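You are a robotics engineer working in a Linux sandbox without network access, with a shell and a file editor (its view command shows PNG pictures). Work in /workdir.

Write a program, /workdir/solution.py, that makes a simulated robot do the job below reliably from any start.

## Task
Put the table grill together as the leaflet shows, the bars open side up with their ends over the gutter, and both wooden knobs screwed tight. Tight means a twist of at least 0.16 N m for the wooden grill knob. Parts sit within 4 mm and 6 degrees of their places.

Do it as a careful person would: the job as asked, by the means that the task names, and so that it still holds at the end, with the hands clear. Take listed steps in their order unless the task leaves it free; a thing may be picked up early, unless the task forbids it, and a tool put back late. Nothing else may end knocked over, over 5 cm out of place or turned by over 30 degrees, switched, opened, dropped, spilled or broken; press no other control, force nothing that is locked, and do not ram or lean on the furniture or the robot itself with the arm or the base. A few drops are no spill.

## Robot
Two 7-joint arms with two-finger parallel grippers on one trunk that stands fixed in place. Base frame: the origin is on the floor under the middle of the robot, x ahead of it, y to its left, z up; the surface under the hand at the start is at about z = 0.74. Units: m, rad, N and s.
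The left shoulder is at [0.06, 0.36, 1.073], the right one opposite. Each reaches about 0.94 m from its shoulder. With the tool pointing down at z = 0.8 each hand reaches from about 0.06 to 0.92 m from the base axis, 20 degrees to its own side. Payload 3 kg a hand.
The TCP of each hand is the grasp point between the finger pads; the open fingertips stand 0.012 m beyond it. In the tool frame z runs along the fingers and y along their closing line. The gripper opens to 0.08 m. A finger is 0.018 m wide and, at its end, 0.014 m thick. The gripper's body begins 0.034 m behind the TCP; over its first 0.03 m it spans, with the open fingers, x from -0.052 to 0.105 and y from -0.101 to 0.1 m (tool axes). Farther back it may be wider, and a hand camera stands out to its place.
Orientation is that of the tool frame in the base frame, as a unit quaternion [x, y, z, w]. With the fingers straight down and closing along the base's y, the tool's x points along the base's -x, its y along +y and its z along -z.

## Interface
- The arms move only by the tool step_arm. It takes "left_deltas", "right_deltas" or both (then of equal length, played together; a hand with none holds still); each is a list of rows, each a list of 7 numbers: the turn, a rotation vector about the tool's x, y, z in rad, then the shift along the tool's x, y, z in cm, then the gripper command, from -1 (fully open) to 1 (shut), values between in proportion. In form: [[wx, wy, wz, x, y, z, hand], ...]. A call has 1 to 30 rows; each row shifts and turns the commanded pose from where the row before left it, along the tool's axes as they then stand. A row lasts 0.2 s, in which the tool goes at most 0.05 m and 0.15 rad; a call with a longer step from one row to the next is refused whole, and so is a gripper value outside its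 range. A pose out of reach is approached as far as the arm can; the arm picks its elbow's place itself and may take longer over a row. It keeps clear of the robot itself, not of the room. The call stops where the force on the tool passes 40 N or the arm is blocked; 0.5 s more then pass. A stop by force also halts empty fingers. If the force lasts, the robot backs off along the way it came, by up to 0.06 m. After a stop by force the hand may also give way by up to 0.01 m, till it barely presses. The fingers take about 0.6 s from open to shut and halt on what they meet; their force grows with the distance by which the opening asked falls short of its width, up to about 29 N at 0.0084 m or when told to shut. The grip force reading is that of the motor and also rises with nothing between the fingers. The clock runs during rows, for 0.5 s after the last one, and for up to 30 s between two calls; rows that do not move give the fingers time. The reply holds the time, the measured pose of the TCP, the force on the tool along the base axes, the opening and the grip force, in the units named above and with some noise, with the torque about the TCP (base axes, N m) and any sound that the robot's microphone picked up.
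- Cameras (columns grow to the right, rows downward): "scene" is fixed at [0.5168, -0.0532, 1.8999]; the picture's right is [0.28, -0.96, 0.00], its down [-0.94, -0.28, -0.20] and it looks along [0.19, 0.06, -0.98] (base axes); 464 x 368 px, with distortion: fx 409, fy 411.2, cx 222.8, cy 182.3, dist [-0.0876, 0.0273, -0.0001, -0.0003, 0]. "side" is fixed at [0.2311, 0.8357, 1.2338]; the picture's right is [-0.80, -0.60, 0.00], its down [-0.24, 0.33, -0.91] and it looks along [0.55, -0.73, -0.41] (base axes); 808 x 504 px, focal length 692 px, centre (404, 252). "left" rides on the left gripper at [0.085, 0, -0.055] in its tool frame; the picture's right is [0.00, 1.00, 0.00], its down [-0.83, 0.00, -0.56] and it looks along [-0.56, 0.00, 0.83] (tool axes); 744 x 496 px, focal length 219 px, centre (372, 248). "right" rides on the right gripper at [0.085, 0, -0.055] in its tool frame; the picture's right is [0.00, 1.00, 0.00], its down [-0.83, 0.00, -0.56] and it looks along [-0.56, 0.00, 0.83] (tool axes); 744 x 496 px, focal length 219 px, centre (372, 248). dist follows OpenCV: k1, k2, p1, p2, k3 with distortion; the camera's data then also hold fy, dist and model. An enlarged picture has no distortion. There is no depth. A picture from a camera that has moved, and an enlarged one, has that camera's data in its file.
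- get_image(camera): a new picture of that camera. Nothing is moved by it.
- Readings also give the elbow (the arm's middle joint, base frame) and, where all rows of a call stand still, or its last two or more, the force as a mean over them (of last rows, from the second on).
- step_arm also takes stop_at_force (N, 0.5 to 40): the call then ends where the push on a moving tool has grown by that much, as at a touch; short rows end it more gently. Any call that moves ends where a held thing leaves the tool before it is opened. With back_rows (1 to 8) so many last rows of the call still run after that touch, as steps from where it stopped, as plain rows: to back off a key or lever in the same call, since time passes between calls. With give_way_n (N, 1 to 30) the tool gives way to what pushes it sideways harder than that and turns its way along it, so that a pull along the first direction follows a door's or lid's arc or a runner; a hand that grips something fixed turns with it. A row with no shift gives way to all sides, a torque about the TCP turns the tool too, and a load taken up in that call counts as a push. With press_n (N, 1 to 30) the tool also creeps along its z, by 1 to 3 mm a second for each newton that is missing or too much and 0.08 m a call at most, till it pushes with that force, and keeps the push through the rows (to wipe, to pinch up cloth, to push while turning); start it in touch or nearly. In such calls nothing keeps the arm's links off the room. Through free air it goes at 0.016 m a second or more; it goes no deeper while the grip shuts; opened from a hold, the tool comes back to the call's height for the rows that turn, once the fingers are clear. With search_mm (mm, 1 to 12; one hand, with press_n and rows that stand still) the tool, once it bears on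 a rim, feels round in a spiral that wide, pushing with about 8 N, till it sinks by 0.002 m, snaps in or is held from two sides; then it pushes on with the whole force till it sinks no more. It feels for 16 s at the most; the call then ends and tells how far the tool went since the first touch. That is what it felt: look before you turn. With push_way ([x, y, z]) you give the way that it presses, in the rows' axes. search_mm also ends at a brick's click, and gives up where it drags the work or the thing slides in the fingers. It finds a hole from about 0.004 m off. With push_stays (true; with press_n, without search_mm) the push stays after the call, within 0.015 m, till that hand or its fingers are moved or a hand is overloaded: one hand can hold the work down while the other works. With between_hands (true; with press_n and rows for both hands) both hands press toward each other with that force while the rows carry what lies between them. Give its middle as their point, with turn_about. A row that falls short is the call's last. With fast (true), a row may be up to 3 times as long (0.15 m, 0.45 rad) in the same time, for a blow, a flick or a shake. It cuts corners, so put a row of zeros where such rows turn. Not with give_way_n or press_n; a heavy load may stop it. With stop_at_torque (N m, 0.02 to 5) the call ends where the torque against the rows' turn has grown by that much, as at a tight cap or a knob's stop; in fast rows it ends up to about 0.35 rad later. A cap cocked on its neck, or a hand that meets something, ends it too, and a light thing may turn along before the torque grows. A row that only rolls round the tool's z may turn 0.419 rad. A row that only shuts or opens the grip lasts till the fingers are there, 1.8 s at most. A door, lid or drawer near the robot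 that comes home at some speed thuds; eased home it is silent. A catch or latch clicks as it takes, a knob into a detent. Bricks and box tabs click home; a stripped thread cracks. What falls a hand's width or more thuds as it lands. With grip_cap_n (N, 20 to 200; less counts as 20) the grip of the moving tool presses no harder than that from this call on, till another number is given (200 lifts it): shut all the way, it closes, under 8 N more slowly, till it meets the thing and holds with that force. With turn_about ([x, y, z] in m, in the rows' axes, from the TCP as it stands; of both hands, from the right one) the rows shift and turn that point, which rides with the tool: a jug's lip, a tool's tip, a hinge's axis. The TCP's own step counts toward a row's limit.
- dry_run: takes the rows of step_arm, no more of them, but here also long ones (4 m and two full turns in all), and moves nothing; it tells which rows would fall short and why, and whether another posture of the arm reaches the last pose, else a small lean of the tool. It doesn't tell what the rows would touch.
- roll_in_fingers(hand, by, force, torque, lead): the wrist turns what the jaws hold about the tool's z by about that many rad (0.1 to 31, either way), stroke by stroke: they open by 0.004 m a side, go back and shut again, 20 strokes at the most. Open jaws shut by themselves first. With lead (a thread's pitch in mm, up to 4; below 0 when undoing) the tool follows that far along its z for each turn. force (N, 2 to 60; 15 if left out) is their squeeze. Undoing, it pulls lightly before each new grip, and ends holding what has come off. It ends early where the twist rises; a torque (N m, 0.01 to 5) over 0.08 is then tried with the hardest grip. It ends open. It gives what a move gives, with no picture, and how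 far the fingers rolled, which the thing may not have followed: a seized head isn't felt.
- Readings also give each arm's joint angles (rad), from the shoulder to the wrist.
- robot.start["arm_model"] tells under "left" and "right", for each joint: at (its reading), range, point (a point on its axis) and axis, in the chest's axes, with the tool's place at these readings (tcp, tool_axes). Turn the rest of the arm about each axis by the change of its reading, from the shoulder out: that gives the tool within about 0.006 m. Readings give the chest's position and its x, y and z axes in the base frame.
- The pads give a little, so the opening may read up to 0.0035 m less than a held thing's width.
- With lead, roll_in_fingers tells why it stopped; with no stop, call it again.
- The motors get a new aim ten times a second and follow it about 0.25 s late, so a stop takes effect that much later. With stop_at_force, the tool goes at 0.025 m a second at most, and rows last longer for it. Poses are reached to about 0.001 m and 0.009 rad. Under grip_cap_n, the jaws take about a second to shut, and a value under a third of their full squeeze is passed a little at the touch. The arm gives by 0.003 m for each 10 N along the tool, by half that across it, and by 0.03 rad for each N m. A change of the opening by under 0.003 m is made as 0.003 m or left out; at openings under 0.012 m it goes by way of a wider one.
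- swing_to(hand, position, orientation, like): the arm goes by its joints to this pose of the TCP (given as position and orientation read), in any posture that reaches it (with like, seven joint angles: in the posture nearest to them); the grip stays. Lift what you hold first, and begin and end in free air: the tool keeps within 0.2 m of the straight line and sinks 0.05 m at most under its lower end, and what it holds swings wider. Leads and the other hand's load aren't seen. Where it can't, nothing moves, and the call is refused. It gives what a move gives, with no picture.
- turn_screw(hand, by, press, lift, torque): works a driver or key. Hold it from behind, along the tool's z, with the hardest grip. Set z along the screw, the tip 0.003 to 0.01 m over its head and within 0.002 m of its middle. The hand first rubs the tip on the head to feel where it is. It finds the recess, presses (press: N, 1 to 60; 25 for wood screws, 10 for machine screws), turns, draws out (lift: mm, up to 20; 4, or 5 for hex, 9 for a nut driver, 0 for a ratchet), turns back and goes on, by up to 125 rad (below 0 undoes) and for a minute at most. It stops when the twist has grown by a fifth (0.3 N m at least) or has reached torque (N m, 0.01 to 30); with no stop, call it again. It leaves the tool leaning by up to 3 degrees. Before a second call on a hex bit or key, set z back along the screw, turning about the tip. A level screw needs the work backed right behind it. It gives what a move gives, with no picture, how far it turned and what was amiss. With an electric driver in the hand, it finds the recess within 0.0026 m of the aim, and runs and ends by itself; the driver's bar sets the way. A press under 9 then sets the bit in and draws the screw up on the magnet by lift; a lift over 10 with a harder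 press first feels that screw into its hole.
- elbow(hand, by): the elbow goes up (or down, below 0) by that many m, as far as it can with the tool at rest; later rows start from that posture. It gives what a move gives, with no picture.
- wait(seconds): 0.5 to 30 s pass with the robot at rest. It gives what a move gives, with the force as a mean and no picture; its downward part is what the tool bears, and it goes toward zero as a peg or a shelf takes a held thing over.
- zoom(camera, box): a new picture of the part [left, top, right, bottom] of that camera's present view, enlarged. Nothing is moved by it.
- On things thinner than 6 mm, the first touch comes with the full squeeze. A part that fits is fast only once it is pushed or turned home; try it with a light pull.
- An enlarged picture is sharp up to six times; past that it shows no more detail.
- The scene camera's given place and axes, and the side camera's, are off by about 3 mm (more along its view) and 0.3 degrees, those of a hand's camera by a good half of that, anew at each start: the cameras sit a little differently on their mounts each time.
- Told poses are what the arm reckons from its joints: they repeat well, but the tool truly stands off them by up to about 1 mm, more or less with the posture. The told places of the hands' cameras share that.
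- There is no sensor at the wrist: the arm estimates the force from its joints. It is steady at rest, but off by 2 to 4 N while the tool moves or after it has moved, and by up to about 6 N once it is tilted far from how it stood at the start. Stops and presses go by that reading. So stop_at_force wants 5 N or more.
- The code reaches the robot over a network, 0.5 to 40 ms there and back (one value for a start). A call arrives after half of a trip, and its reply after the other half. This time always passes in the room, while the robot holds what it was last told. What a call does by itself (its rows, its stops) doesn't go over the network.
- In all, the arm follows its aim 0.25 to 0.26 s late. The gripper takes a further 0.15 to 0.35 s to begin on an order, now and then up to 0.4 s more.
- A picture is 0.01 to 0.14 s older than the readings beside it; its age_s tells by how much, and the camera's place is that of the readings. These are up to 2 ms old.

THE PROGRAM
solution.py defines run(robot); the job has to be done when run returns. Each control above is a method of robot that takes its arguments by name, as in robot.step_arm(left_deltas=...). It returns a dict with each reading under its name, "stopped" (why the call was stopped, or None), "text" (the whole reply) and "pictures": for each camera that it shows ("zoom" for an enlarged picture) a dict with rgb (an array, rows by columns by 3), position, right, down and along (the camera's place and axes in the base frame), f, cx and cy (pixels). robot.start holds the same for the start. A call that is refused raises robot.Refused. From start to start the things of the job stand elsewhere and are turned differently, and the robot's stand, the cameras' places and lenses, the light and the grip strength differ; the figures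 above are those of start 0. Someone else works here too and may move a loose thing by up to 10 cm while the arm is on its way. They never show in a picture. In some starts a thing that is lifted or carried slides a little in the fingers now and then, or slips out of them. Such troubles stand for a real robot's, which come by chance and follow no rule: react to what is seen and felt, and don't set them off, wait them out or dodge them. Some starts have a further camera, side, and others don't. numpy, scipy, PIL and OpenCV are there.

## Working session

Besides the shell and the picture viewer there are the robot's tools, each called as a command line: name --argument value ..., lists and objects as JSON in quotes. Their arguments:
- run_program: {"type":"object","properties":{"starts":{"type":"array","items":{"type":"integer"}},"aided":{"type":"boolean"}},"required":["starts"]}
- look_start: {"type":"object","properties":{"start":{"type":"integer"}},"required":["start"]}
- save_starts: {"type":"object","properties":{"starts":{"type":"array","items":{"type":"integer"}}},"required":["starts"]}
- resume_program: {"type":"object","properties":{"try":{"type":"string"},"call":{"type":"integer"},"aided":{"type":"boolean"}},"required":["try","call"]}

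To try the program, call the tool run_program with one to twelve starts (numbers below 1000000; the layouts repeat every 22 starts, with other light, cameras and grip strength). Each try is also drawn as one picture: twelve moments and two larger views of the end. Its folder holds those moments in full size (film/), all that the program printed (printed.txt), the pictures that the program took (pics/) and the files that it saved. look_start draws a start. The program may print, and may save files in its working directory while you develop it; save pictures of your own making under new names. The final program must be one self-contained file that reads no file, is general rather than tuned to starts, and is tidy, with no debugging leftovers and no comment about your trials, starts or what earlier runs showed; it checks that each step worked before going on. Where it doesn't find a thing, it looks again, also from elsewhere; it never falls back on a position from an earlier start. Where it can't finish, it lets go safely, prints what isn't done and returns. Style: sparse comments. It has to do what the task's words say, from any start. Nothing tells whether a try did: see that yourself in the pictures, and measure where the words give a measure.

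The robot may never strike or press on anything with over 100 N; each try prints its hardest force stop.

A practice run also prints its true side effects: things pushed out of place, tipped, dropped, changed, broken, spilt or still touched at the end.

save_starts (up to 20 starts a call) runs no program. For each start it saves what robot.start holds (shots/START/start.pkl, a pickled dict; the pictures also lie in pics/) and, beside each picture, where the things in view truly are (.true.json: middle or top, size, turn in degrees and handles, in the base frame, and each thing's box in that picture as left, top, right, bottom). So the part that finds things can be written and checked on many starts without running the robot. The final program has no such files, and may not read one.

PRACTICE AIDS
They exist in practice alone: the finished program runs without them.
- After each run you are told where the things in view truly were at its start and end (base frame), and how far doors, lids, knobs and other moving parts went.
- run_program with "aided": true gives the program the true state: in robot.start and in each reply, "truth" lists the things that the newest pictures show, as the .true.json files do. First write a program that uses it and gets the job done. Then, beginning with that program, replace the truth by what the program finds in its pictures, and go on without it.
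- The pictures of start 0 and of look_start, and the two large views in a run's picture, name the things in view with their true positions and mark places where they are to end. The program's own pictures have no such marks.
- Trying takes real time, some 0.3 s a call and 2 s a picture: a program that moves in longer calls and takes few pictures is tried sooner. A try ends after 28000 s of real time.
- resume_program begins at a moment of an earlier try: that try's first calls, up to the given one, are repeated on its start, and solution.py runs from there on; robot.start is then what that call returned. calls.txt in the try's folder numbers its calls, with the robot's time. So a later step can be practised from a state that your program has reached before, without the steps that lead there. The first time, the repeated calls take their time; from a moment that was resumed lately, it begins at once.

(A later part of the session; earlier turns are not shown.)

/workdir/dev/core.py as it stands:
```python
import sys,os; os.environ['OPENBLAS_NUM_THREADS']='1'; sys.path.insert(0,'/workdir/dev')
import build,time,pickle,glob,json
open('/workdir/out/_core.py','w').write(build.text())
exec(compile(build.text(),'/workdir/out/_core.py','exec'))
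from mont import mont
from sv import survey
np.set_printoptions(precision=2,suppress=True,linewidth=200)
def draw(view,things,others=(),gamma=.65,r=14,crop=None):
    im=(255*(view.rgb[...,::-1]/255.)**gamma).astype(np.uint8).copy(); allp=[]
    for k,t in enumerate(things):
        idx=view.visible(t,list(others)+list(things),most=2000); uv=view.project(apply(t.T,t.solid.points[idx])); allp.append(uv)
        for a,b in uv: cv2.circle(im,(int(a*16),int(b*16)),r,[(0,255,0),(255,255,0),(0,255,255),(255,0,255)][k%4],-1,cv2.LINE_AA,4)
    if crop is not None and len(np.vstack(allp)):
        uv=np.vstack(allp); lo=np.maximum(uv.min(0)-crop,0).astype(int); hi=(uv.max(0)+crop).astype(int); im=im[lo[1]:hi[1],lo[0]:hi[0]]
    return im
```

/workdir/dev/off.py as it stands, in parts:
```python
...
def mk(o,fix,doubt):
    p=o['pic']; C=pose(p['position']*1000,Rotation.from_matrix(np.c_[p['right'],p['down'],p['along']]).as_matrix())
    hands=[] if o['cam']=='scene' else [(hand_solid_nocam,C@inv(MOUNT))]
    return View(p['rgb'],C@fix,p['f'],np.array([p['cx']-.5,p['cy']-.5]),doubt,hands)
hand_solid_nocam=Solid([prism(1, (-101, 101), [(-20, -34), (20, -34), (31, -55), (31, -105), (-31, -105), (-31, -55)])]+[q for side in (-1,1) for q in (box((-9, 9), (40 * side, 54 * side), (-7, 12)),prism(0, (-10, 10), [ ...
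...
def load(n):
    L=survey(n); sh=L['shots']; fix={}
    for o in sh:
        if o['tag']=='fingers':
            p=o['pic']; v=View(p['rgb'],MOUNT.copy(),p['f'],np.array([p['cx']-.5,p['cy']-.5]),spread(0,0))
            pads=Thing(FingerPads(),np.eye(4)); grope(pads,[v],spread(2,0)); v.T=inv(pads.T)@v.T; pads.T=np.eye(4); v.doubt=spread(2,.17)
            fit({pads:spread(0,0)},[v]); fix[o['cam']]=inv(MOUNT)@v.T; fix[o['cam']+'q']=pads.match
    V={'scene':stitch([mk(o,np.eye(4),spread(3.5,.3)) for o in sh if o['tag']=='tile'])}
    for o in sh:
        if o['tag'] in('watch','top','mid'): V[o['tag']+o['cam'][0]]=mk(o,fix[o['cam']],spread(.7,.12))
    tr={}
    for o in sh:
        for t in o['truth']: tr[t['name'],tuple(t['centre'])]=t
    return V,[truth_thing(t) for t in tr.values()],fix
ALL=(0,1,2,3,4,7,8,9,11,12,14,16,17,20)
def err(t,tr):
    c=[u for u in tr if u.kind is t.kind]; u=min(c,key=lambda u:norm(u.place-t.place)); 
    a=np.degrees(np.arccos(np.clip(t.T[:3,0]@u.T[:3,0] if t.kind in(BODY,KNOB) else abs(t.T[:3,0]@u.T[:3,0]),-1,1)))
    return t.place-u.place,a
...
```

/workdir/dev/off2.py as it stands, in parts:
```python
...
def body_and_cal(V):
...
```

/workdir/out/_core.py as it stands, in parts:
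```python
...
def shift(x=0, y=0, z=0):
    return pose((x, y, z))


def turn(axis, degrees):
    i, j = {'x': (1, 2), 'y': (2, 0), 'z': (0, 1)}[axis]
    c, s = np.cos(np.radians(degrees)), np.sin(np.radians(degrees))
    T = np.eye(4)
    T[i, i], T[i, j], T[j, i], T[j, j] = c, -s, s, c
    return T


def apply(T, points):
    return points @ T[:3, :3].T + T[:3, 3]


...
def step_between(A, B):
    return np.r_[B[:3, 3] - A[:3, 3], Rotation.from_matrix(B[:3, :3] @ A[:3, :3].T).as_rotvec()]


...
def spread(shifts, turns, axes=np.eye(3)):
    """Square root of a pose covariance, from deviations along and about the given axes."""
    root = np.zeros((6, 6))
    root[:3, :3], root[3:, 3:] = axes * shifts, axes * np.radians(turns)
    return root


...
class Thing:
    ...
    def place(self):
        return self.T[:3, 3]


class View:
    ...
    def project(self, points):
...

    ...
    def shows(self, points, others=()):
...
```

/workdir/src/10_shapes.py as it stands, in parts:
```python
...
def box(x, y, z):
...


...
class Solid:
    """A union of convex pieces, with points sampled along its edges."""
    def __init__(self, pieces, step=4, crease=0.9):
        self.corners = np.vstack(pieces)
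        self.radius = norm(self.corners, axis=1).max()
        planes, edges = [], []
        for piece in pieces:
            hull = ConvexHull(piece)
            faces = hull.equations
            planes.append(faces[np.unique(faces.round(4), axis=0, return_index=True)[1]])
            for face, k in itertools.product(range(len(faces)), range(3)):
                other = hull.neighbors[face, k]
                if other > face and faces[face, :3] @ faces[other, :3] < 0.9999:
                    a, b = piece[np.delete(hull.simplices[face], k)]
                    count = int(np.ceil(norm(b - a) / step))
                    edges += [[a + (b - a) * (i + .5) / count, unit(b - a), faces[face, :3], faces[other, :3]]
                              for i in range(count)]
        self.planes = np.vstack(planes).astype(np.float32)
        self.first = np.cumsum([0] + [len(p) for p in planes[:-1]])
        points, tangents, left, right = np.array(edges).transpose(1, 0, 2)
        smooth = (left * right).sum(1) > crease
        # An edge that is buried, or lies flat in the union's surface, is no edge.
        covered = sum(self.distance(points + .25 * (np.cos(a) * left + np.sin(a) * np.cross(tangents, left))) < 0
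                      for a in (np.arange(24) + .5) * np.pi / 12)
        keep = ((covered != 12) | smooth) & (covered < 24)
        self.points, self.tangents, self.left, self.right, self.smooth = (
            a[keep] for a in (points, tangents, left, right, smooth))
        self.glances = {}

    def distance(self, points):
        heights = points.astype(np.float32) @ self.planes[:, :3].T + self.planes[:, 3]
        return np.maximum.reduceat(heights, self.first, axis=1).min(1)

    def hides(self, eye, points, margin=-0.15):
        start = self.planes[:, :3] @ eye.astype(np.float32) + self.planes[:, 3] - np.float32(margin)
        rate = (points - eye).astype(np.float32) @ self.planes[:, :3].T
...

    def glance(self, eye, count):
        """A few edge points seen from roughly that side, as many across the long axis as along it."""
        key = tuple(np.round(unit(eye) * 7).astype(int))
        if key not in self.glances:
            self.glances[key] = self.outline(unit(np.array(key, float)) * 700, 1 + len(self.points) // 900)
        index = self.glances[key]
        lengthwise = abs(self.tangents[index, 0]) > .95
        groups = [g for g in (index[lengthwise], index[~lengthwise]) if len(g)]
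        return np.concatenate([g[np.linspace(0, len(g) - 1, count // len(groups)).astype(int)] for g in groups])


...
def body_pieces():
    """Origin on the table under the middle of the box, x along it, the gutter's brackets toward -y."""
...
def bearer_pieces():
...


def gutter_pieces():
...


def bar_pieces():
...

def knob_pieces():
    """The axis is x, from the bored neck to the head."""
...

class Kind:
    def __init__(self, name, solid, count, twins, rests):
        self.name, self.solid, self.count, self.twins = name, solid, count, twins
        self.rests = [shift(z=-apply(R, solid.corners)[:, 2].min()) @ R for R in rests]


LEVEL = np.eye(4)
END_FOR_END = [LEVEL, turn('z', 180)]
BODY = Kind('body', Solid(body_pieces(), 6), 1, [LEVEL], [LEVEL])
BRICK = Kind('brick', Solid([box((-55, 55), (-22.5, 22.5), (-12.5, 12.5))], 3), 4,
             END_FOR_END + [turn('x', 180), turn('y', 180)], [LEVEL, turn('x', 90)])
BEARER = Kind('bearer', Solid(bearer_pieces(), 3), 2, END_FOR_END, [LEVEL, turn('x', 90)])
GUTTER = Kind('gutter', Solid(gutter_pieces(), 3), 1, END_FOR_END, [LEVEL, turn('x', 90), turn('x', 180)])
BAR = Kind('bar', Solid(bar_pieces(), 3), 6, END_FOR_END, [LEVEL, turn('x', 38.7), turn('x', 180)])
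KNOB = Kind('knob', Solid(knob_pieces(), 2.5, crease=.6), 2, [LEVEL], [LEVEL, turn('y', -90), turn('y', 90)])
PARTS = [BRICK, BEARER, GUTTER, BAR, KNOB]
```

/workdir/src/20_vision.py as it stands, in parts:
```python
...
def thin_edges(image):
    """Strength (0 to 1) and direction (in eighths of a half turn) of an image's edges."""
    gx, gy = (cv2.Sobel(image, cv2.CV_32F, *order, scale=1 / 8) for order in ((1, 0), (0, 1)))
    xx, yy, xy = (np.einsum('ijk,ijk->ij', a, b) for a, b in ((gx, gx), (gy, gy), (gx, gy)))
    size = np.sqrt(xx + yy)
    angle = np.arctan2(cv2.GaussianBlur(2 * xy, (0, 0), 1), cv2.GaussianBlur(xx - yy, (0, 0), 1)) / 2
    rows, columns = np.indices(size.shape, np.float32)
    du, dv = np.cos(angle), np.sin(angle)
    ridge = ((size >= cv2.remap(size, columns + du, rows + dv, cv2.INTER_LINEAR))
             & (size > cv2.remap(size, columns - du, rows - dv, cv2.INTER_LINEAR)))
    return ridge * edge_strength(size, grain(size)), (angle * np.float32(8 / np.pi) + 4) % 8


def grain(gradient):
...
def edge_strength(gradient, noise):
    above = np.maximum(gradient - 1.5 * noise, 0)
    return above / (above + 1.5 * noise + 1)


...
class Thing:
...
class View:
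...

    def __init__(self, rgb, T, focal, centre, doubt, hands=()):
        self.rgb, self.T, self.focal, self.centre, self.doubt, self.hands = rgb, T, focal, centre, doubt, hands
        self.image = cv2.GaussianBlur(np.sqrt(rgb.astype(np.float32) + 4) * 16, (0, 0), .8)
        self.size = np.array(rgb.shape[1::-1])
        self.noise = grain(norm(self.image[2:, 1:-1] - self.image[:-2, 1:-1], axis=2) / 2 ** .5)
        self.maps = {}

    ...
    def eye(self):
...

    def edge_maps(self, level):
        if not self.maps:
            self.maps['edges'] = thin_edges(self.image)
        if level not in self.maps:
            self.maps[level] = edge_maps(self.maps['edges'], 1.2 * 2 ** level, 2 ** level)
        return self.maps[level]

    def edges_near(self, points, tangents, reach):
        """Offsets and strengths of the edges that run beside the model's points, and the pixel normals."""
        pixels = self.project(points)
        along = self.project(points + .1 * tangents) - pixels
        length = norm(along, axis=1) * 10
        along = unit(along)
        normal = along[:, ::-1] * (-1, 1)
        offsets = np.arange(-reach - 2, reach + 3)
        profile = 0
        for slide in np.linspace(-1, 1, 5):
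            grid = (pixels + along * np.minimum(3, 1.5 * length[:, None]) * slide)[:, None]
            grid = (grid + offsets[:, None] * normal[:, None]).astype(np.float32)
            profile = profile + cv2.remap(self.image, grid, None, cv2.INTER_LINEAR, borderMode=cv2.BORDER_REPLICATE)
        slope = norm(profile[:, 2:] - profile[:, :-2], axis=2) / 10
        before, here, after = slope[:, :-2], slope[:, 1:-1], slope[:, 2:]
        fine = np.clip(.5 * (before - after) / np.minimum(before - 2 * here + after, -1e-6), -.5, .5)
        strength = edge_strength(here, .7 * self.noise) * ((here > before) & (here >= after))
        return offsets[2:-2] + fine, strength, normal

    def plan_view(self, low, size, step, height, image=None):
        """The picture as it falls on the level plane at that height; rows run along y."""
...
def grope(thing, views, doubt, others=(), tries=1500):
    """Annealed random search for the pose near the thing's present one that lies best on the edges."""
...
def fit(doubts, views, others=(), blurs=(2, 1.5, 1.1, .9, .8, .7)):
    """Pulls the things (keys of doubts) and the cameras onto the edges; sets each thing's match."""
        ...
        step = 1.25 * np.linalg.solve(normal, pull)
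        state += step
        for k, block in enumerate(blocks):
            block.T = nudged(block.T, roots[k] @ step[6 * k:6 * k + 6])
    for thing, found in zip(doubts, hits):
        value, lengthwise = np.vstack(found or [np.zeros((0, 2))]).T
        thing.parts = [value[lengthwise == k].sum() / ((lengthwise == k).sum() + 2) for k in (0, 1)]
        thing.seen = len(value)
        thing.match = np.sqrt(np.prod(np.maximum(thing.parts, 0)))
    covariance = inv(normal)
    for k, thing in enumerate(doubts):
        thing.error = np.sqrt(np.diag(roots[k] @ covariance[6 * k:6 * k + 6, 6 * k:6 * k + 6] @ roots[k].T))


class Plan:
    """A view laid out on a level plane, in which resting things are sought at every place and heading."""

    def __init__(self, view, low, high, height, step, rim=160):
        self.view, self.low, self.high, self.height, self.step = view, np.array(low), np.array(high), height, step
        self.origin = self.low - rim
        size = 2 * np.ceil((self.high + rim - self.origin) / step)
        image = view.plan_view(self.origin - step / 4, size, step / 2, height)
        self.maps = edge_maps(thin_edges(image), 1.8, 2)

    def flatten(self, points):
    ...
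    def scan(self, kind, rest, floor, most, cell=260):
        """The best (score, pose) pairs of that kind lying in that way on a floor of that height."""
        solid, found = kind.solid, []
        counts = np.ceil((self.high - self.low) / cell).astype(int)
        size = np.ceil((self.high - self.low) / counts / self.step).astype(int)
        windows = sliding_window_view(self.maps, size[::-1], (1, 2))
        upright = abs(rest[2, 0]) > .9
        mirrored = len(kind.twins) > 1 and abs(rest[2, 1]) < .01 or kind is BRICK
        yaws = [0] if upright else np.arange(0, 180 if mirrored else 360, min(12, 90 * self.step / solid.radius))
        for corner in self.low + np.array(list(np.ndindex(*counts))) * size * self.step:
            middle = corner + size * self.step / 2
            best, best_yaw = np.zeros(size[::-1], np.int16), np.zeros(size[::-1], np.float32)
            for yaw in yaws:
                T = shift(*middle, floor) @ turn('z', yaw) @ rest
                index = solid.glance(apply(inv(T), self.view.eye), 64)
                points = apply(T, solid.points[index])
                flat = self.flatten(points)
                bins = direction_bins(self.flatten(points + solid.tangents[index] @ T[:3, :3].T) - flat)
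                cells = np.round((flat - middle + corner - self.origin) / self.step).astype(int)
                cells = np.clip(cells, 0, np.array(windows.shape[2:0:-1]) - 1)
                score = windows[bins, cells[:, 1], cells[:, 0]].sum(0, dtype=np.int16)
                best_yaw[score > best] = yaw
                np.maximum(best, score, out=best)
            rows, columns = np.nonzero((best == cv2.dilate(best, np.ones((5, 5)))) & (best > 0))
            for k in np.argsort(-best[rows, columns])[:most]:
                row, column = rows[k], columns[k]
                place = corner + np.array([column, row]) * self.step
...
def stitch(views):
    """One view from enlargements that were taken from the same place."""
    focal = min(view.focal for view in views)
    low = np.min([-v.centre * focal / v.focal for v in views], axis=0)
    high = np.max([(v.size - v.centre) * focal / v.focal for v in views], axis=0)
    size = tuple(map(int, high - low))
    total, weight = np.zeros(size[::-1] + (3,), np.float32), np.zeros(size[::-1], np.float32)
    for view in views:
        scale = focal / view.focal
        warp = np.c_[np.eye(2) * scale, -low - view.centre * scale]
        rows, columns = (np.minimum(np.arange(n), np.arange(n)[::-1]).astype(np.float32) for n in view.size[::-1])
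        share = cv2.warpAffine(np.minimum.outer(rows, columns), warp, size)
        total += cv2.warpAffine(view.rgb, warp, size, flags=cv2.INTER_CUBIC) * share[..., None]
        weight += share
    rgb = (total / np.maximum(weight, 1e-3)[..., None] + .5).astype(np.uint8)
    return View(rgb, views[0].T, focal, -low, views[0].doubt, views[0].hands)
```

View /workdir/out/m1.png

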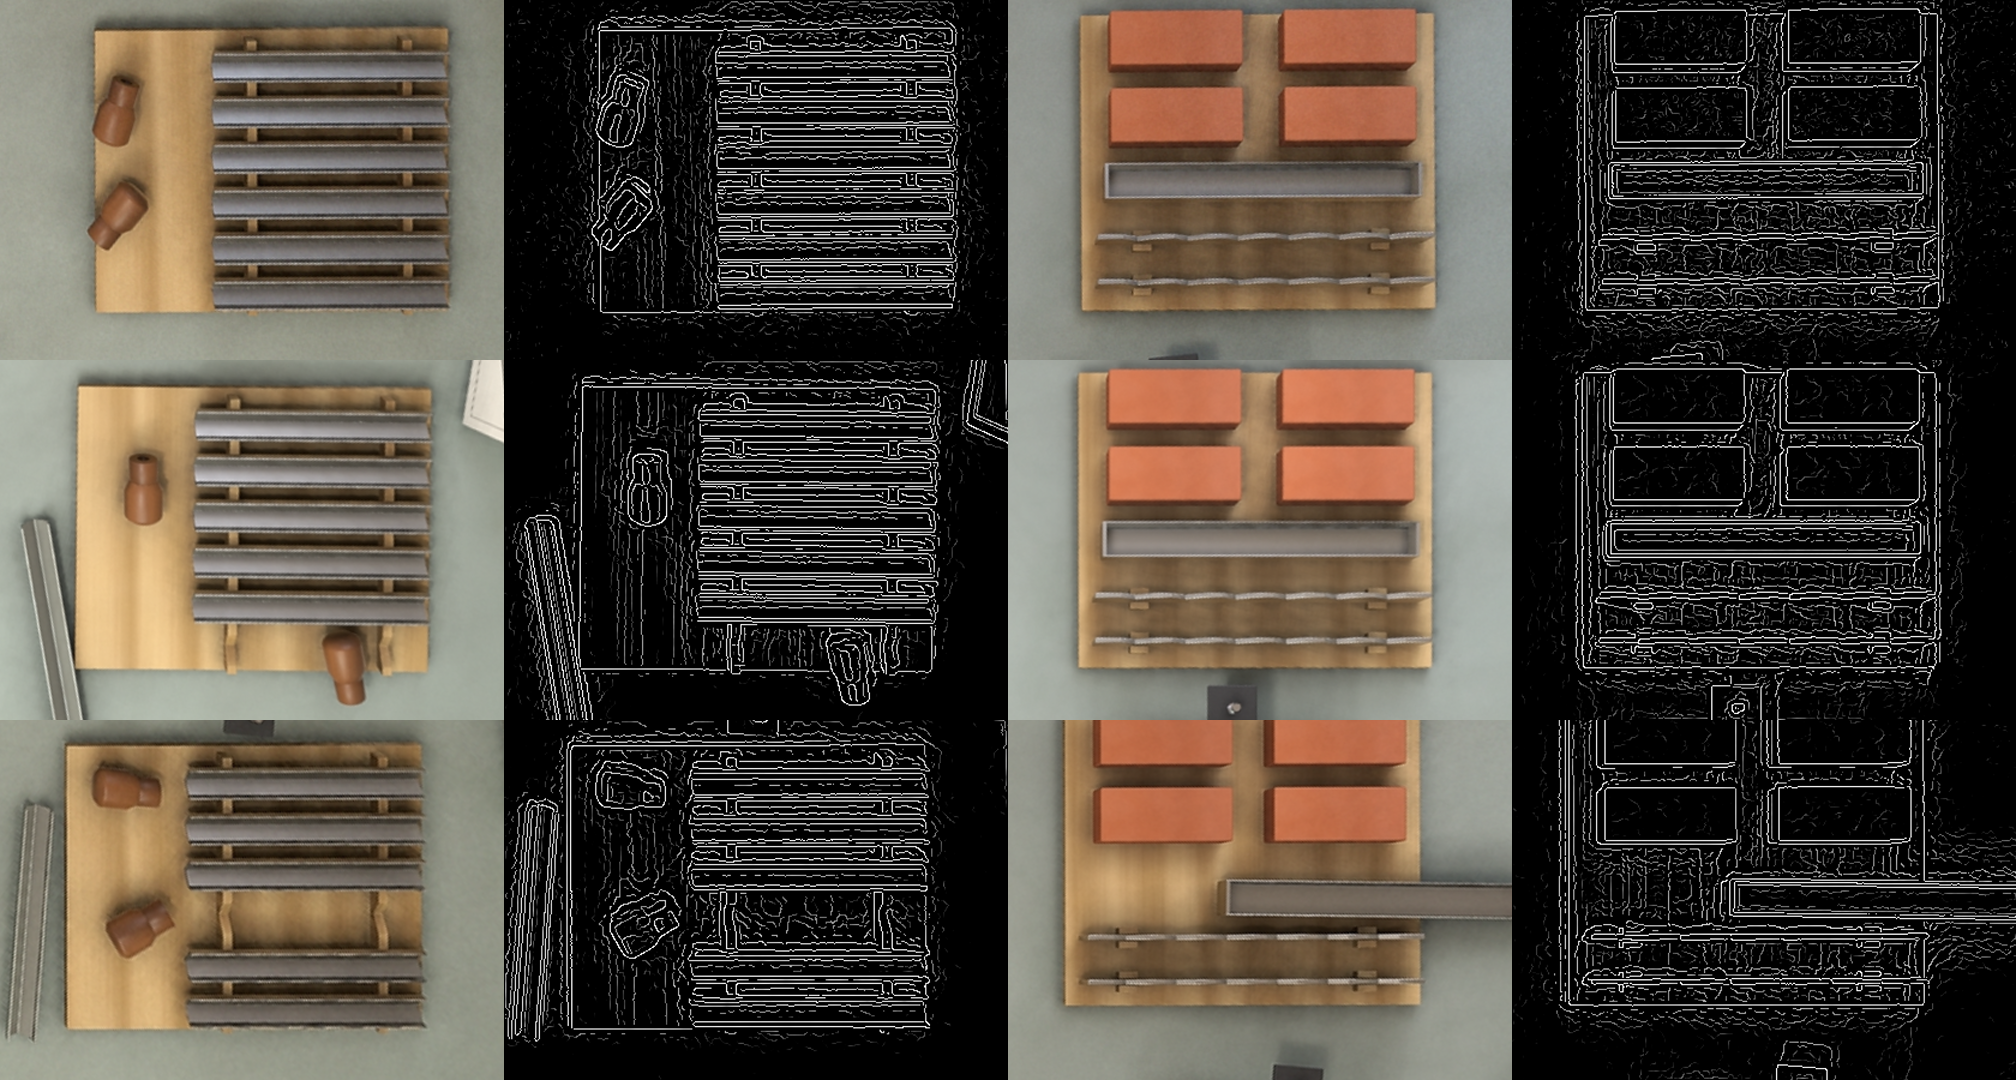

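```bash
cd /workdir; python3 - <<'E'
import re
s=open('src/10_shapes.py').read()
s=s.replace("planes, edges = [], []","planes, edges, facets = [], [], []")
s=s.replace("            for face, k in itertools","            facets += zip(piece[hull.simplices], faces[:, :3])\n            for face, k in itertools")
s=s.replace("        self.glances = {}\n","""        self.glances = {}
        triangles, normals = (np.array(a) for a in zip(*facets))
        area = norm(np.cross(triangles[:, 1] - triangles[:, 0], triangles[:, 2] - triangles[:, 0]), axis=1)
        chosen = RANDOM.choice(len(area), 1000, p=area / area.sum())
        spots = np.einsum('ij,ijk->ik', RANDOM.dirichlet((1.5, 1.5, 1.5), len(chosen)), triangles[chosen])
        outside = self.distance(spots + .2 * normals[chosen]) > 0
        self.spots, self.normals = spots[outside], normals[chosen][outside]
""")
s=s.replace("    def glance(self","""    def top(self, T, count):
        \"\"\"Points on the faces that look upward in the pose T.\"\"\"
        return self.spots[self.normals @ T[2, :3] > .6][:count]

    def glance(self""")
open('src/10_shapes.py','w').write(s)
E
cd dev; cat > t.py <<'E'
from off2 import *
S={}
for n in ALL:
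    V,tr,fix=load(n); sc=V['scene']; b,ms=body_and_cal(V); 
    for name,v in (('scene',sc),('topl',V['topl']),('topr',V['topr'])):
        lg=np.log(cv2.blur(v.rgb.astype(np.float32),(3,3))+4)
        def at(X):
            X=X[v.shows(X,tr)] if len(X) else X
            if not len(X): return np.zeros((0,3))
            uv=np.round(v.project(X)).astype(int); return lg[uv[:,1],uv[:,0]]
        G=np.array([[x,y,740] for x in range(570,900,12) for y in range(-500,500,12)],float); G=G[(abs(G[:,1]-b.place[1])<200)]
        tab=np.median(at(G),0)
        def add(k,c):
            c=c-tab
            if len(c)>5: S.setdefault((k,name=='scene'),[]).append(np.percentile(np.c_[c[:,0]-c[:,1],c[:,2]-c[:,1],c[:,1]],[15,50,85],axis=0))
        add('table',at(G))
        if n in(0,20): print(n,name,np.exp(tab))
        for u in tr:
            add(u.kind.name,at(apply(u.T,u.solid.top(u.T,200))+[0,0,.2]))
        c=np.mean([u.place for u in tr if u.kind is BEARER],0); add('wood',at(np.array([[c[0]+x,c[1]+y,751] for x in range(-120,120,10) for y in (0,35)],float)))
        add('floor',at(np.array([[x,y,740] for x in range(440,500,10) for y in range(-200,200,20)],float)))
for k in sorted(S):
    A=np.array(S[k]); print(k,len(A),' | '.join('med[%5.2f %5.2f %5.2f] p15 %5.2f p85 %5.2f'%(*np.percentile(A[:,1,i],[2,50,98]),np.median(A[:,0,i]),np.median(A[:,2,i])) for i in range(3)))
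E
python3 t.py
```

```text
0 scene [143.89 146.89 136.56]
0 topl [148.   153.78 144.89]
0 topr [129.56 136.   130.78]
20 scene [146.56 149.44 136.56]
20 topl [130.94 135.56 125.5 ]
20 topr [124.89 140.5  141.5 ]
('bar', False) 84 med[ 0.05  0.08  0.10] p15  0.06 p85  0.10 | med[-0.04 -0.01  0.03] p15 -0.03 p85  0.01 | med[-0.61 -0.47 -0.15] p15 -0.69 p85 -0.27
('bar', True) 84 med[ 0.04  0.08  0.10] p15  0.06 p85  0.09 | med[-0.04 -0.01  0.03] p15 -0.03 p85  0.03 | med[-0.45 -0.34 -0.14] p15 -0.55 p85 -0.13
('bearer', False) 28 med[ 0.05  0.11  0.13] p15  0.08 p85  0.15 | med[-0.06 -0.03 -0.00] p15 -0.09 p85  0.00 | med[-0.18 -0.09  0.10] p15 -0.27 p85  0.12
('bearer', True) 28 med[ 0.08  0.11  0.14] p15  0.08 p85  0.14 | med[-0.08 -0.02  0.01] p15 -0.08 p85  0.01 | med[-0.21 -0.11  0.01] p15 -0.32 p85  0.04
('body', False) 26 med[ 0.01  0.06  0.07] p15  0.04 p85  0.08 | med[ 0.02  0.05  0.12] p15  0.04 p85  0.06 | med[-1.11 -0.94 -0.73] p15 -1.21 p85 -0.74
('body', True) 14 med[ 0.04  0.07  0.08] p15  0.06 p85  0.08 | med[ 0.03  0.04  0.06] p15  0.03 p85  0.06 | med[-1.07 -0.97 -0.77] p15 -1.23 p85 -0.84
('brick', False) 56 med[ 0.50  0.57  0.59] p15  0.55 p85  0.58 | med[-0.29 -0.27 -0.24] p15 -0.29 p85 -0.23 | med[-0.44 -0.29 -0.11] p15 -0.33 p85 -0.25
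('brick', True) 56 med[ 0.53  0.56  0.58] p15  0.54 p85  0.58 | med[-0.30 -0.28 -0.25] p15 -0.30 p85 -0.24 | med[-0.35 -0.28 -0.19] p15 -0.31 p85 -0.25
('floor', True) 14 med[ 0.15  0.21  0.26] p15  0.17 p85  0.25 | med[-0.16 -0.11 -0.03] p15 -0.13 p85 -0.07 | med[-0.57 -0.08  0.03] p15 -0.25 p85  0.00
('gutter', False) 14 med[ 0.04  0.10  0.12] p15  0.08 p85  0.12 | med[-0.05 -0.00  0.01] p15 -0.04 p85  0.02 | med[-0.39 -0.25 -0.08] p15 -0.40 p85 -0.04
('gutter', True) 14 med[ 0.06  0.09  0.12] p15  0.07 p85  0.11 | med[-0.05 -0.01  0.02] p15 -0.04 p85  0.02 | med[-0.37 -0.27 -0.10] p15 -0.39 p85 -0.14
('knob', False) 28 med[ 0.22  0.40  0.45] p15  0.32 p85  0.44 | med[-0.36 -0.28 -0.09] p15 -0.36 p85 -0.18 | med[-0.68 -0.48 -0.28] p15 -0.73 p85 -0.25
('knob', True) 28 med[ 0.21  0.41  0.45] p15  0.33 p85  0.45 | med[-0.37 -0.32 -0.13] p15 -0.38 p85 -0.20 | med[-0.64 -0.51 -0.35] p15 -0.71 p85 -0.27
('table', False) 28 med[-0.04 -0.00  0.00] p15 -0.01 p85  0.00 | med[-0.01  0.00  0.01] p15 -0.01 p85  0.01 | med[-0.00  0.00  0.00] p15 -0.28 p85  0.08
('table', True) 14 med[-0.03 -0.00  0.00] p15 -0.01 p85  0.01 | med[-0.00 -0.00  0.01] p15 -0.01 p85  0.01 | med[ 0.00  0.00  0.00] p15 -0.22 p85  0.06
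('wood', False) 14 med[ 0.20  0.25  0.27] p15  0.24 p85  0.27 | med[-0.28 -0.26 -0.24] p15 -0.29 p85 -0.24 | med[-0.48 -0.35 -0.18] p15 -0.53 p85 -0.16
('wood', True) 14 med[ 0.22  0.25  0.26] p15  0.23 p85  0.28 | med[-0.29 -0.28 -0.26] p15 -0.31 p85 -0.26 | med[-0.48 -0.32 -0.24] p15 -0.57 p85 -0.14
```

```bash
cd /workdir
python3 - <<'E'
s=open('src/10_shapes.py').read()
a=s.index('class Kind:')
s=s[:a]+'''class Kind:
    """twins: turns that leave it the same; rests: ways it can lie, the usual first; tint: see likeness()."""

    def __init__(self, name, solid, count, twins, rests, tint):
        self.name, self.solid, self.count, self.twins, self.tint = name, solid, count, twins, tint
        self.rests = [shift(z=-apply(R, solid.corners)[:, 2].min()) @ R for R in rests]


LEVEL = np.eye(4)
END_FOR_END = [LEVEL, turn('z', 180)]
TABLE_TINT, STEEL_TINT = (0, 0, .035), (.09, -.01, .05)
BODY = Kind('body', Solid(body_pieces(), 6), 1, [LEVEL], [LEVEL], (.065, .045, .05))
BRICK = Kind('brick', Solid([box((-55, 55), (-22.5, 22.5), (-12.5, 12.5))], 3), 4,
             END_FOR_END + [turn('x', 180), turn('y', 180)], [LEVEL, turn('x', 90)], (.56, -.28, .09))
BEARER = Kind('bearer', Solid(bearer_pieces(), 3), 2, END_FOR_END, [LEVEL, turn('x', 90)], (.11, -.03, .06))
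GUTTER = Kind('gutter', Solid(gutter_pieces(), 3), 1, END_FOR_END,
              [LEVEL, turn('x', 90), turn('x', 180)], STEEL_TINT)
BAR = Kind('bar', Solid(bar_pieces(), 3), 6, END_FOR_END, [LEVEL, turn('x', 38.7), turn('x', 180)], STEEL_TINT)
KNOB = Kind('knob', Solid(knob_pieces(), 2.5, crease=.6), 2, [LEVEL],
            [LEVEL, turn('y', -90), turn('y', 90)], (.41, -.3, .075))
PARTS = [BRICK, BEARER, GUTTER, BAR, KNOB]
'''
open('src/10_shapes.py','w').write(s)
s=open('src/20_vision.py').read()
s=s.replace('''    size = np.sqrt(xx + yy)
''','''    # What is left of the gradient after blurring is shade, not an edge.
    sx, sy = cv2.GaussianBlur(gx, (0, 0), 3), cv2.GaussianBlur(gy, (0, 0), 3)
    size = np.sqrt(xx + yy)
    sharp = size - .8 * np.sqrt(np.einsum('ijk,ijk->ij', sx, sx) + np.einsum('ijk,ijk->ij', sy, sy))
''')
s=s.replace("ridge * edge_strength(size, grain(size))","ridge * edge_strength(sharp, grain(size))")
s=s.replace("""    above = np.maximum(gradient - 1.5 * noise, 0)
    return above / (above + 1.5 * noise + 1)
""","""    above = np.maximum(gradient - 1.2 * noise, 0)
    return above / (above + noise + 1.5)


def chroma(rgb):
    logs = np.log(rgb.astype(np.float32) + 4)
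    return logs[..., ::2] - logs[..., 1:2]


def likeness(colours, tint):
    \"\"\"A tint is the chroma relative to the table's, and how far that may be off.\"\"\"
    return np.exp(-((colours - np.float32(tint[:2])) ** 2).sum(-1) / np.float32(2 * tint[2] ** 2))
""")
s=s.replace("def __init__(self, rgb, T, focal, centre, doubt, hands=()):","def __init__(self, rgb, T, focal, centre, doubt, white, hands=()):")
s=s.replace("        self.image = cv2.GaussianBlur(np.sqrt(rgb.astype(np.float32) + 4) * 16, (0, 0), .8)\n","""        self.white = white
        image = cv2.GaussianBlur(np.sqrt(rgb.astype(np.float32) + 4) * 16, (0, 0), .8)
        self.image = cv2.transform(image, 1.8 * np.eye(3) - .8 / 3)
""")
s=s.replace("""    def edge_maps(self, level):""","""    def colours(self, points):
        pixels = np.clip(self.project(points).round().astype(int), 1, self.size - 2)
        return np.mean([self.rgb[pixels[:, 1] + i, pixels[:, 0] + j] for i, j in np.ndindex(2, 2)], axis=0)

    def edge_maps(self, level):""")
s=s.replace("""        slope = norm(profile[:, 2:] - profile[:, :-2], axis=2) / 10
""","""        change = (profile[:, 2:] - profile[:, :-2]) / 10
        slope = norm(change, axis=2)
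        shade = norm(cv2.GaussianBlur(change, (13, 1), 3), axis=2)[:, 1:-1]
""")
s=s.replace("edge_strength(here, .7 * self.noise)","edge_strength(here - .8 * shade, .6 * self.noise)")
s=s.replace("""        self.maps = edge_maps(thin_edges(image), 1.8, 2)
""","""        self.maps = edge_maps(thin_edges(image), 1.5, 2)
        rgb = view.plan_view(self.origin - step / 4, size, step / 2, height, view.rgb)
        self.colours = chroma(cv2.resize(rgb, None, fx=.5, fy=.5, interpolation=cv2.INTER_AREA)) - view.white
""")
s=s.replace("""        windows = sliding_window_view(self.maps, size[::-1], (1, 2))
""","""        tinted = (100 * likeness(self.colours, kind.tint) - 50).astype(np.int8)
        windows = sliding_window_view(np.r_[self.maps, tinted[None]], size[::-1], (1, 2))
""")
s=s.replace("""                cells = np.round((flat""","""                top = self.flatten(apply(T, solid.top(T, 32)))
                flat, bins = np.r_[flat, top], np.r_[bins, np.full(len(top), 8)]
                cells = np.round((flat""")
s=s.replace("views[0].doubt, views[0].hands","views[0].doubt, views[0].white, views[0].hands")
s=s.replace("""        thing.match = np.sqrt(np.prod(np.maximum(thing.parts, 0)))
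""","""        thing.match = np.sqrt(np.prod(np.maximum(thing.parts, 0)))
""")
s=s.replace("""class Plan:""","""def tinted(thing, views, others=()):
    \"\"\"How well the thing's upper faces have its colour.\"\"\"
    points = apply(thing.T, thing.solid.top(thing.T, 120)) + (0, 0, .3)
    shares = [likeness(chroma(view.colours(points[view.shows(points, {thing, *others})])) - view.white, thing.kind.tint)
              for view in views]
    return np.concatenate(shares).sum() / (sum(map(len, shares)) + 1)


class Plan:""")
open('src/20_vision.py','w').write(s)
s=open('dev/off.py').read()
s=s.replace("doubt,hands)","doubt,np.zeros(2,np.float32),hands)").replace("spread(0,0))\n            pads","spread(0,0),0)\n            pads")
open('dev/off.py','w').write(s)
E
cd dev; cat > off2.py <<'E'
from off import *
RESTING=lambda s,t,z=0,tilt=0:spread((s,s,z),(tilt,tilt,t))
def along_sight(view,thing,s,t,z,tilt):
    root=spread((s,s,0),(tilt,tilt,t)); d=thing.place-view.eye; root[:3,2]=d/d[2]*z; return root
BR=np.array([[s*u,v,46.3] for s in(-1,1) for u in (106,116,126) for v in(-100,-108,-115)],float)
def body_and_cal(V):
    sc=V['scene']; G=np.array([[x,y,740] for x in range(570,900,12) for y in range(-300,300,12)],float)
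    def white(v,o=()): 
        c=chroma(v.colours(G[v.shows(G,o)])); w=np.median(c,0)
        for r in (.15,.06,.03,.03): w=np.median(c[norm(c-w,axis=1)<max(r,np.percentile(norm(c-w,axis=1),10))],0)
        return w.astype(np.float32)
    for v in V.values(): v.white=white(v)
    plan=Plan(sc,(500,-400),(950,400),812,4,rim=220); best=[]
    hv=[V[k] for k in ('watchl','watchr','topl','topr')]
    for s,T in plan.scan(BODY,LEVEL,740,2):
        dark=[]
        for tw in END_FOR_END:
            b=Thing(BODY,T@tw); X=apply(b.T,BR); dark.append(np.mean(np.concatenate([v.colours(X[v.shows(X,[b])])[:,1] for v in [sc]+hv])))
        b=Thing(BODY,T@END_FOR_END[np.argmin(dark)]); sc.doubt=spread(0,0); grope(b,[sc],RESTING(4,1.2),tries=500); fit({b:RESTING(3,1,5)},[sc]); best.append(b); b.dark=dark
    b=max(best,key=lambda b:b.match); ms=np.array([x.match for x in best]+b.dark)
    seen=b.T
    grope(b,hv,RESTING(6,.4,4)); fit({b:RESTING(5,1,5)},hv); sc.T=b.T@inv(seen)@sc.T; sc.doubt=spread(4,.3)
    fit({b:RESTING(3,1,3)},hv+[sc]); sc.doubt=spread(.7,.08)
    for v in V.values(): v.white=white(v,[b])
    return b,ms
if __name__=='__main__':
  out=[]
  for n in ([int(a) for a in sys.argv[1:]] or ALL):
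    V,tr,fix=load(n); sc=V['scene']; t0=time.time(); b,ms=body_and_cal(V); t1=time.time()
    print(n,ms,'%.2f'%b.match,err(b,tr)[0],'%.1f %.1fs'%(err(b,tr)[1],t1-t0),[v.white for v in V.values()] if n==0 else '')
    plan=Plan(sc,(500,-680),(960,680),772,2); hv=[V['topl'],V['topr']]
    for v in hv+[sc]: v.doubt=spread(.4,.03)
    for k in PARTS:
        t0=time.time(); c=[]
        for rest in (k.rests[:2] if k is KNOB else k.rests[:1]): c+=plan.scan(k,rest,751,k.count*3+8)
        t1=time.time(); rows=[]
        for rank,(s,T) in enumerate(c):
            t=Thing(k,T); vs=[sc,hv[int(T[1,3]<b.place[1])]]; keep=[v.T for v in vs]
            grope(t,vs,along_sight(sc,t,2,1.5 if k is not KNOB else 8,7,1),tries=800); fit({t:spread((2,2,3),(3,3,3))},vs)
            for v,T0 in zip(vs,keep): v.T=T0
            e,a=err(t,tr)
            rows.append((norm(e)<4 and a<(8 if k is KNOB else 3),rank,s,t.match,*t.parts,norm(e),a,tinted(t,vs),*t.place))
        rows=np.array(rows); good=rows[rows[:,0]>0]; bad=rows[(rows[:,6]>30)]; near=rows[(rows[:,0]==0)&(rows[:,6]<=30)]
        uniq=len({tuple(np.round(min((u for u in tr if u.kind is k),key=lambda u:norm(u.place-g[-3:])).place)) for g in good})
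        f=lambda A,i,fn:fn(A[:,i]) if len(A) else 0
        print('   %-6s %d/%d'%(k.name,uniq,k.count),'scan %.2f|%.2f'%(f(good,2,min),f(bad,2,max)),'match %.2f|%.2f|near %.2f'%(f(good,3,min),f(bad,3,max),f(near,3,max)),'tint %.2f|%.2f'%(f(good,8,min),f(bad,8,max)),'err %.1f'%f(good,6,max),'t %.1f %.1f'%(t1-t0,time.time()-t1))
        out.append((n,k.name,rows))
  pickle.dump(out,open('../out/det.pkl','wb'))
E
python3 off2.py 0 1 4 17 20
```

```text
0 [  0.51   0.25  56.47 122.5 ] 0.50 [ 1.52  0.29 -0.13] 0.0 1.6s [array([-0.02, -0.06], dtype=float32), array([-0.03, -0.09], dtype=float32), array([-0.05, -0.03], dtype=float32), array([-0.03, -0.08], dtype=float32), array([-0.05, -0.04], dtype=float32), array([-0.03, -0.08], dtype=float32), array([-0.05, -0.03], dtype=float32)]
   brick  3/4 scan 0.56|0.44 match 0.66|0.51|near 0.63 tint 0.86|0.78 err 3.9 t 0.2 1.8
   bearer 1/2 scan 0.44|0.42 match 0.44|0.42|near 0.31 tint 0.66|0.60 err 2.3 t 0.5 1.4
   gutter 0/1 scan 0.00|0.36 match 0.00|0.30|near 0.37 tint 0.00|0.64 err 0.0 t 0.5 1.2
   bar    2/6 scan 0.32|0.37 match 0.47|0.31|near 0.53 tint 0.52|0.83 err 1.6 t 0.4 2.9
   knob   2/2 scan 0.28|0.14 match 0.57|0.37|near 0.32 tint 0.46|0.21 err 2.5 t 0.3 2.4
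1 [ 0.47  0.25 53.37 99.7 ] 0.45 [ 1.37 -0.84  0.48] 0.0 1.6s 
   brick  4/4 scan 0.50|0.47 match 0.65|0.55|near 0.54 tint 0.93|0.86 err 3.3 t 0.2 1.9
   bearer 2/2 scan 0.38|0.34 match 0.59|0.39|near 0.00 tint 0.70|0.78 err 1.4 t 0.5 1.4
   gutter 1/1 scan 0.35|0.27 match 0.45|0.26|near 0.35 tint 0.77|0.81 err 1.8 t 0.5 1.2
   bar    5/6 scan 0.36|0.43 match 0.38|0.37|near 0.41 tint 0.79|0.79 err 3.8 t 0.4 2.9
   knob   2/2 scan 0.26|0.16 match 0.55|0.31|near 0.24 tint 0.60|0.18 err 3.1 t 0.3 2.4
4 [  0.51   0.51  61.12 117.58] 0.48 [ 0.14 -1.09 -0.13] 0.0 1.5s 
   brick  1/4 scan 0.63|0.45 match 0.70|0.40|near 0.70 tint 0.94|0.80 err 4.0 t 0.2 1.9
   bearer 2/2 scan 0.36|0.38 match 0.50|0.49|near 0.45 tint 0.73|0.73 err 3.1 t 0.5 1.4
   gutter 1/1 scan 0.48|0.37 match 0.36|0.21|near 0.30 tint 0.74|0.74 err 1.8 t 0.5 1.2
   bar    6/6 scan 0.37|0.49 match 0.41|0.33|near 0.26 tint 0.69|0.82 err 1.9 t 0.4 2.9
   knob   2/2 scan 0.27|0.15 match 0.49|0.26|near 0.36 tint 0.45|0.34 err 3.3 t 0.2 2.5
17 [  0.54   0.54  77.11 159.25] 0.52 [ 0.6  -0.98  0.26] 0.5 1.4s 
   brick  0/4 scan 0.00|0.39 match 0.00|0.48|near 0.72 tint 0.00|0.78 err 0.0 t 0.3 2.0
   bearer 2/2 scan 0.37|0.33 match 0.57|0.51|near 0.00 tint 0.74|0.87 err 1.9 t 0.5 1.4
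   gutter 1/1 scan 0.30|0.27 match 0.35|0.17|near 0.39 tint 0.63|0.77 err 3.8 t 0.5 1.2
   bar    4/6 scan 0.29|0.37 match 0.45|0.37|near 0.48 tint 0.80|0.90 err 2.9 t 0.4 3.1
   knob   2/2 scan 0.38|0.21 match 0.59|0.31|near 0.33 tint 0.52|0.28 err 2.2 t 0.2 2.4
20 [  0.46   0.24 135.13  56.8 ] 0.46 [ 0.34 -0.43 -0.05] 0.2 1.4s 
   brick  3/4 scan 0.49|0.47 match 0.59|0.48|near 0.59 tint 0.91|0.80 err 3.7 t 0.2 1.8
   bearer 2/2 scan 0.52|0.47 match 0.64|0.53|near 0.58 tint 0.77|0.72 err 1.0 t 0.6 1.5
   gutter 1/1 scan 0.52|0.42 match 0.47|0.28|near 0.31 tint 0.76|0.87 err 1.5 t 0.5 1.2
   bar    5/6 scan 0.33|0.49 match 0.44|0.31|near 0.00 tint 0.69|0.86 err 2.1 t 0.4 3.1
   knob   2/2 scan 0.28|0.29 match 0.49|0.35|near 0.38 tint 0.43|0.26 err 1.2 t 0.3 2.4
```

```bash
cd /workdir/dev; cat > t.py <<'E'
from off2 import *
for n in (0,4,17):
    V,tr,fix=load(n); sc=V['scene']; T0=sc.T.copy(); b,ms=body_and_cal(V); print(n,'scene corr',step_between(T0,sc.T)*[1,1,1,57,57,57],[step_between(np.eye(4),fix[h])*[1,1,1,57,57,57] for h in('left','right')])
    for u in tr:
        if u.kind in(BRICK,KNOB,GUTTER):
            o=[]
            for vs in ([sc],[V['top'+'lr'[int(u.place[1]<0)]]],[V['mid'+'lr'[int(u.place[1]<0)]]]):
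                t=Thing(u.kind,u.T); vs[0].doubt=spread(0,0); grope(t,vs,RESTING(3,1)); fit({t:RESTING(3,1)},vs); o+=[(t.place-u.place)[:2],'%.2f'%t.match]
            print('  ',u.kind.name,u.place,*o)
E
python3 t.py
```

```text
0 scene corr [-2.53  5.74  2.76 -0.01  0.08 -0.01] [array([-0.37,  1.46,  1.  ,  0.01, -0.02, -0.06]), array([ 0.42, -0.33,  2.26,  0.01,  0.02,  0.1 ])]
   gutter [ 751. -294.  762.] [1.43 0.45] 0.38 [ 1.33 -1.89] 0.31 [ 1.11 -0.89] 0.42
   brick [ 678. -348.  763.] [ 1.85 -0.29] 0.63 [ 2.01 -0.75] 0.70 [ 1.77 -1.09] 0.62
   brick [ 678. -412.  763.] [ 1.46 -0.53] 0.64 [ 1.7 -1.3] 0.64 [ 1.3  -0.67] 0.61
   brick [ 822. -349.  763.] [ 2.31 -0.29] 0.59 [ 3.03 -0.59] 0.68 [ 3.33 -1.39] 0.56
   brick [ 822. -413.  763.] [ 1.99 -0.51] 0.61 [ 2.81 -1.16] 0.57 [ 2.92 -1.25] 0.56
   knob [637. 431. 767.] [1.44 0.18] 0.52 [0.73 0.81] 0.60 [0.29 1.54] 0.53
   knob [637. 344. 767.] [0.88 0.21] 0.51 [0.56 0.17] 0.57 [0.02 0.72] 0.54
4 scene corr [ 0.96  4.27  9.77 -0.08  0.03  0.28] [array([-0.1 ,  0.78,  0.08, -0.  ,  0.03,  0.04]), array([ 1.64, -1.14, -1.67,  0.02,  0.03,  0.13])]
   gutter [ 750. -440.  762.] [ 0.38 -0.64] 0.35 [ 0.72 -1.03] 0.35 [ 0.52 -1.95] 0.44
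   brick [ 678. -494.  763.] [ 0.35 -1.52] 0.64 [ 0.74 -1.61] 0.60 [ 0.63 -0.69] 0.53
   brick [ 678. -558.  763.] [ 0.27 -1.69] 0.64 [ 0.67 -1.82] 0.57 [ 0.65 -0.82] 0.57
   brick [ 822. -494.  763.] [ 0.79 -1.59] 0.61 [ 1.29 -1.87] 0.58 [ 1.36 -1.22] 0.47
   brick [ 822. -558.  763.] [ 0.77 -1.72] 0.60 [ 1.09 -2.14] 0.53 [ 1.56 -1.42] 0.52
   knob [828. 345. 767.] [ 1.23 -0.99] 0.47 [1.36 0.18] 0.46 [ 1.49 -0.69] 0.52
   knob [659. 196. 767.] [ 0.63 -0.05] 0.48 [ 0.43 -0.28] 0.55 [-0.25 -0.84] 0.39
17 scene corr [ 2.61  4.89  0.76 -0.05  0.02 -0.36] [array([-0.47, -1.4 ,  0.32,  0.  , -0.02, -0.05]), array([-0.  , -0.26, -3.81, -0.01, -0.07, -0.14])]
   gutter [ 800. -340.  762.] [ 0.28 -1.11] 0.41 [ 0.35 -1.54] 0.48 [-1.05 -0.87] 0.46
   brick [ 728. -394.  763.] [ 0.49 -1.89] 0.55 [ 0.49 -1.49] 0.57 [-0.97 -0.15] 0.46
   brick [ 640. -457.  762.] [ 0.23 -1.41] 0.45 [ 1.43 -1.39] 0.37 [-1.47 -0.84] 0.25
   brick [ 872. -394.  763.] [ 0.86 -2.08] 0.64 [ 1.38 -1.64] 0.58 [-0.42  0.22] 0.62
   brick [ 872. -458.  763.] [ 0.78 -2.28] 0.66 [ 1.37 -2.24] 0.65 [-0.65 -0.82] 0.51
   knob [685. 361. 767.] [ 1.18 -0.66] 0.59 [ 0.84 -0.39] 0.57 [ 1.05 -0.35] 0.58
   knob [691. 250. 767.] [ 1.39 -0.28] 0.58 [ 1.06 -0.42] 0.55 [ 1.3  -0.36] 0.51
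```

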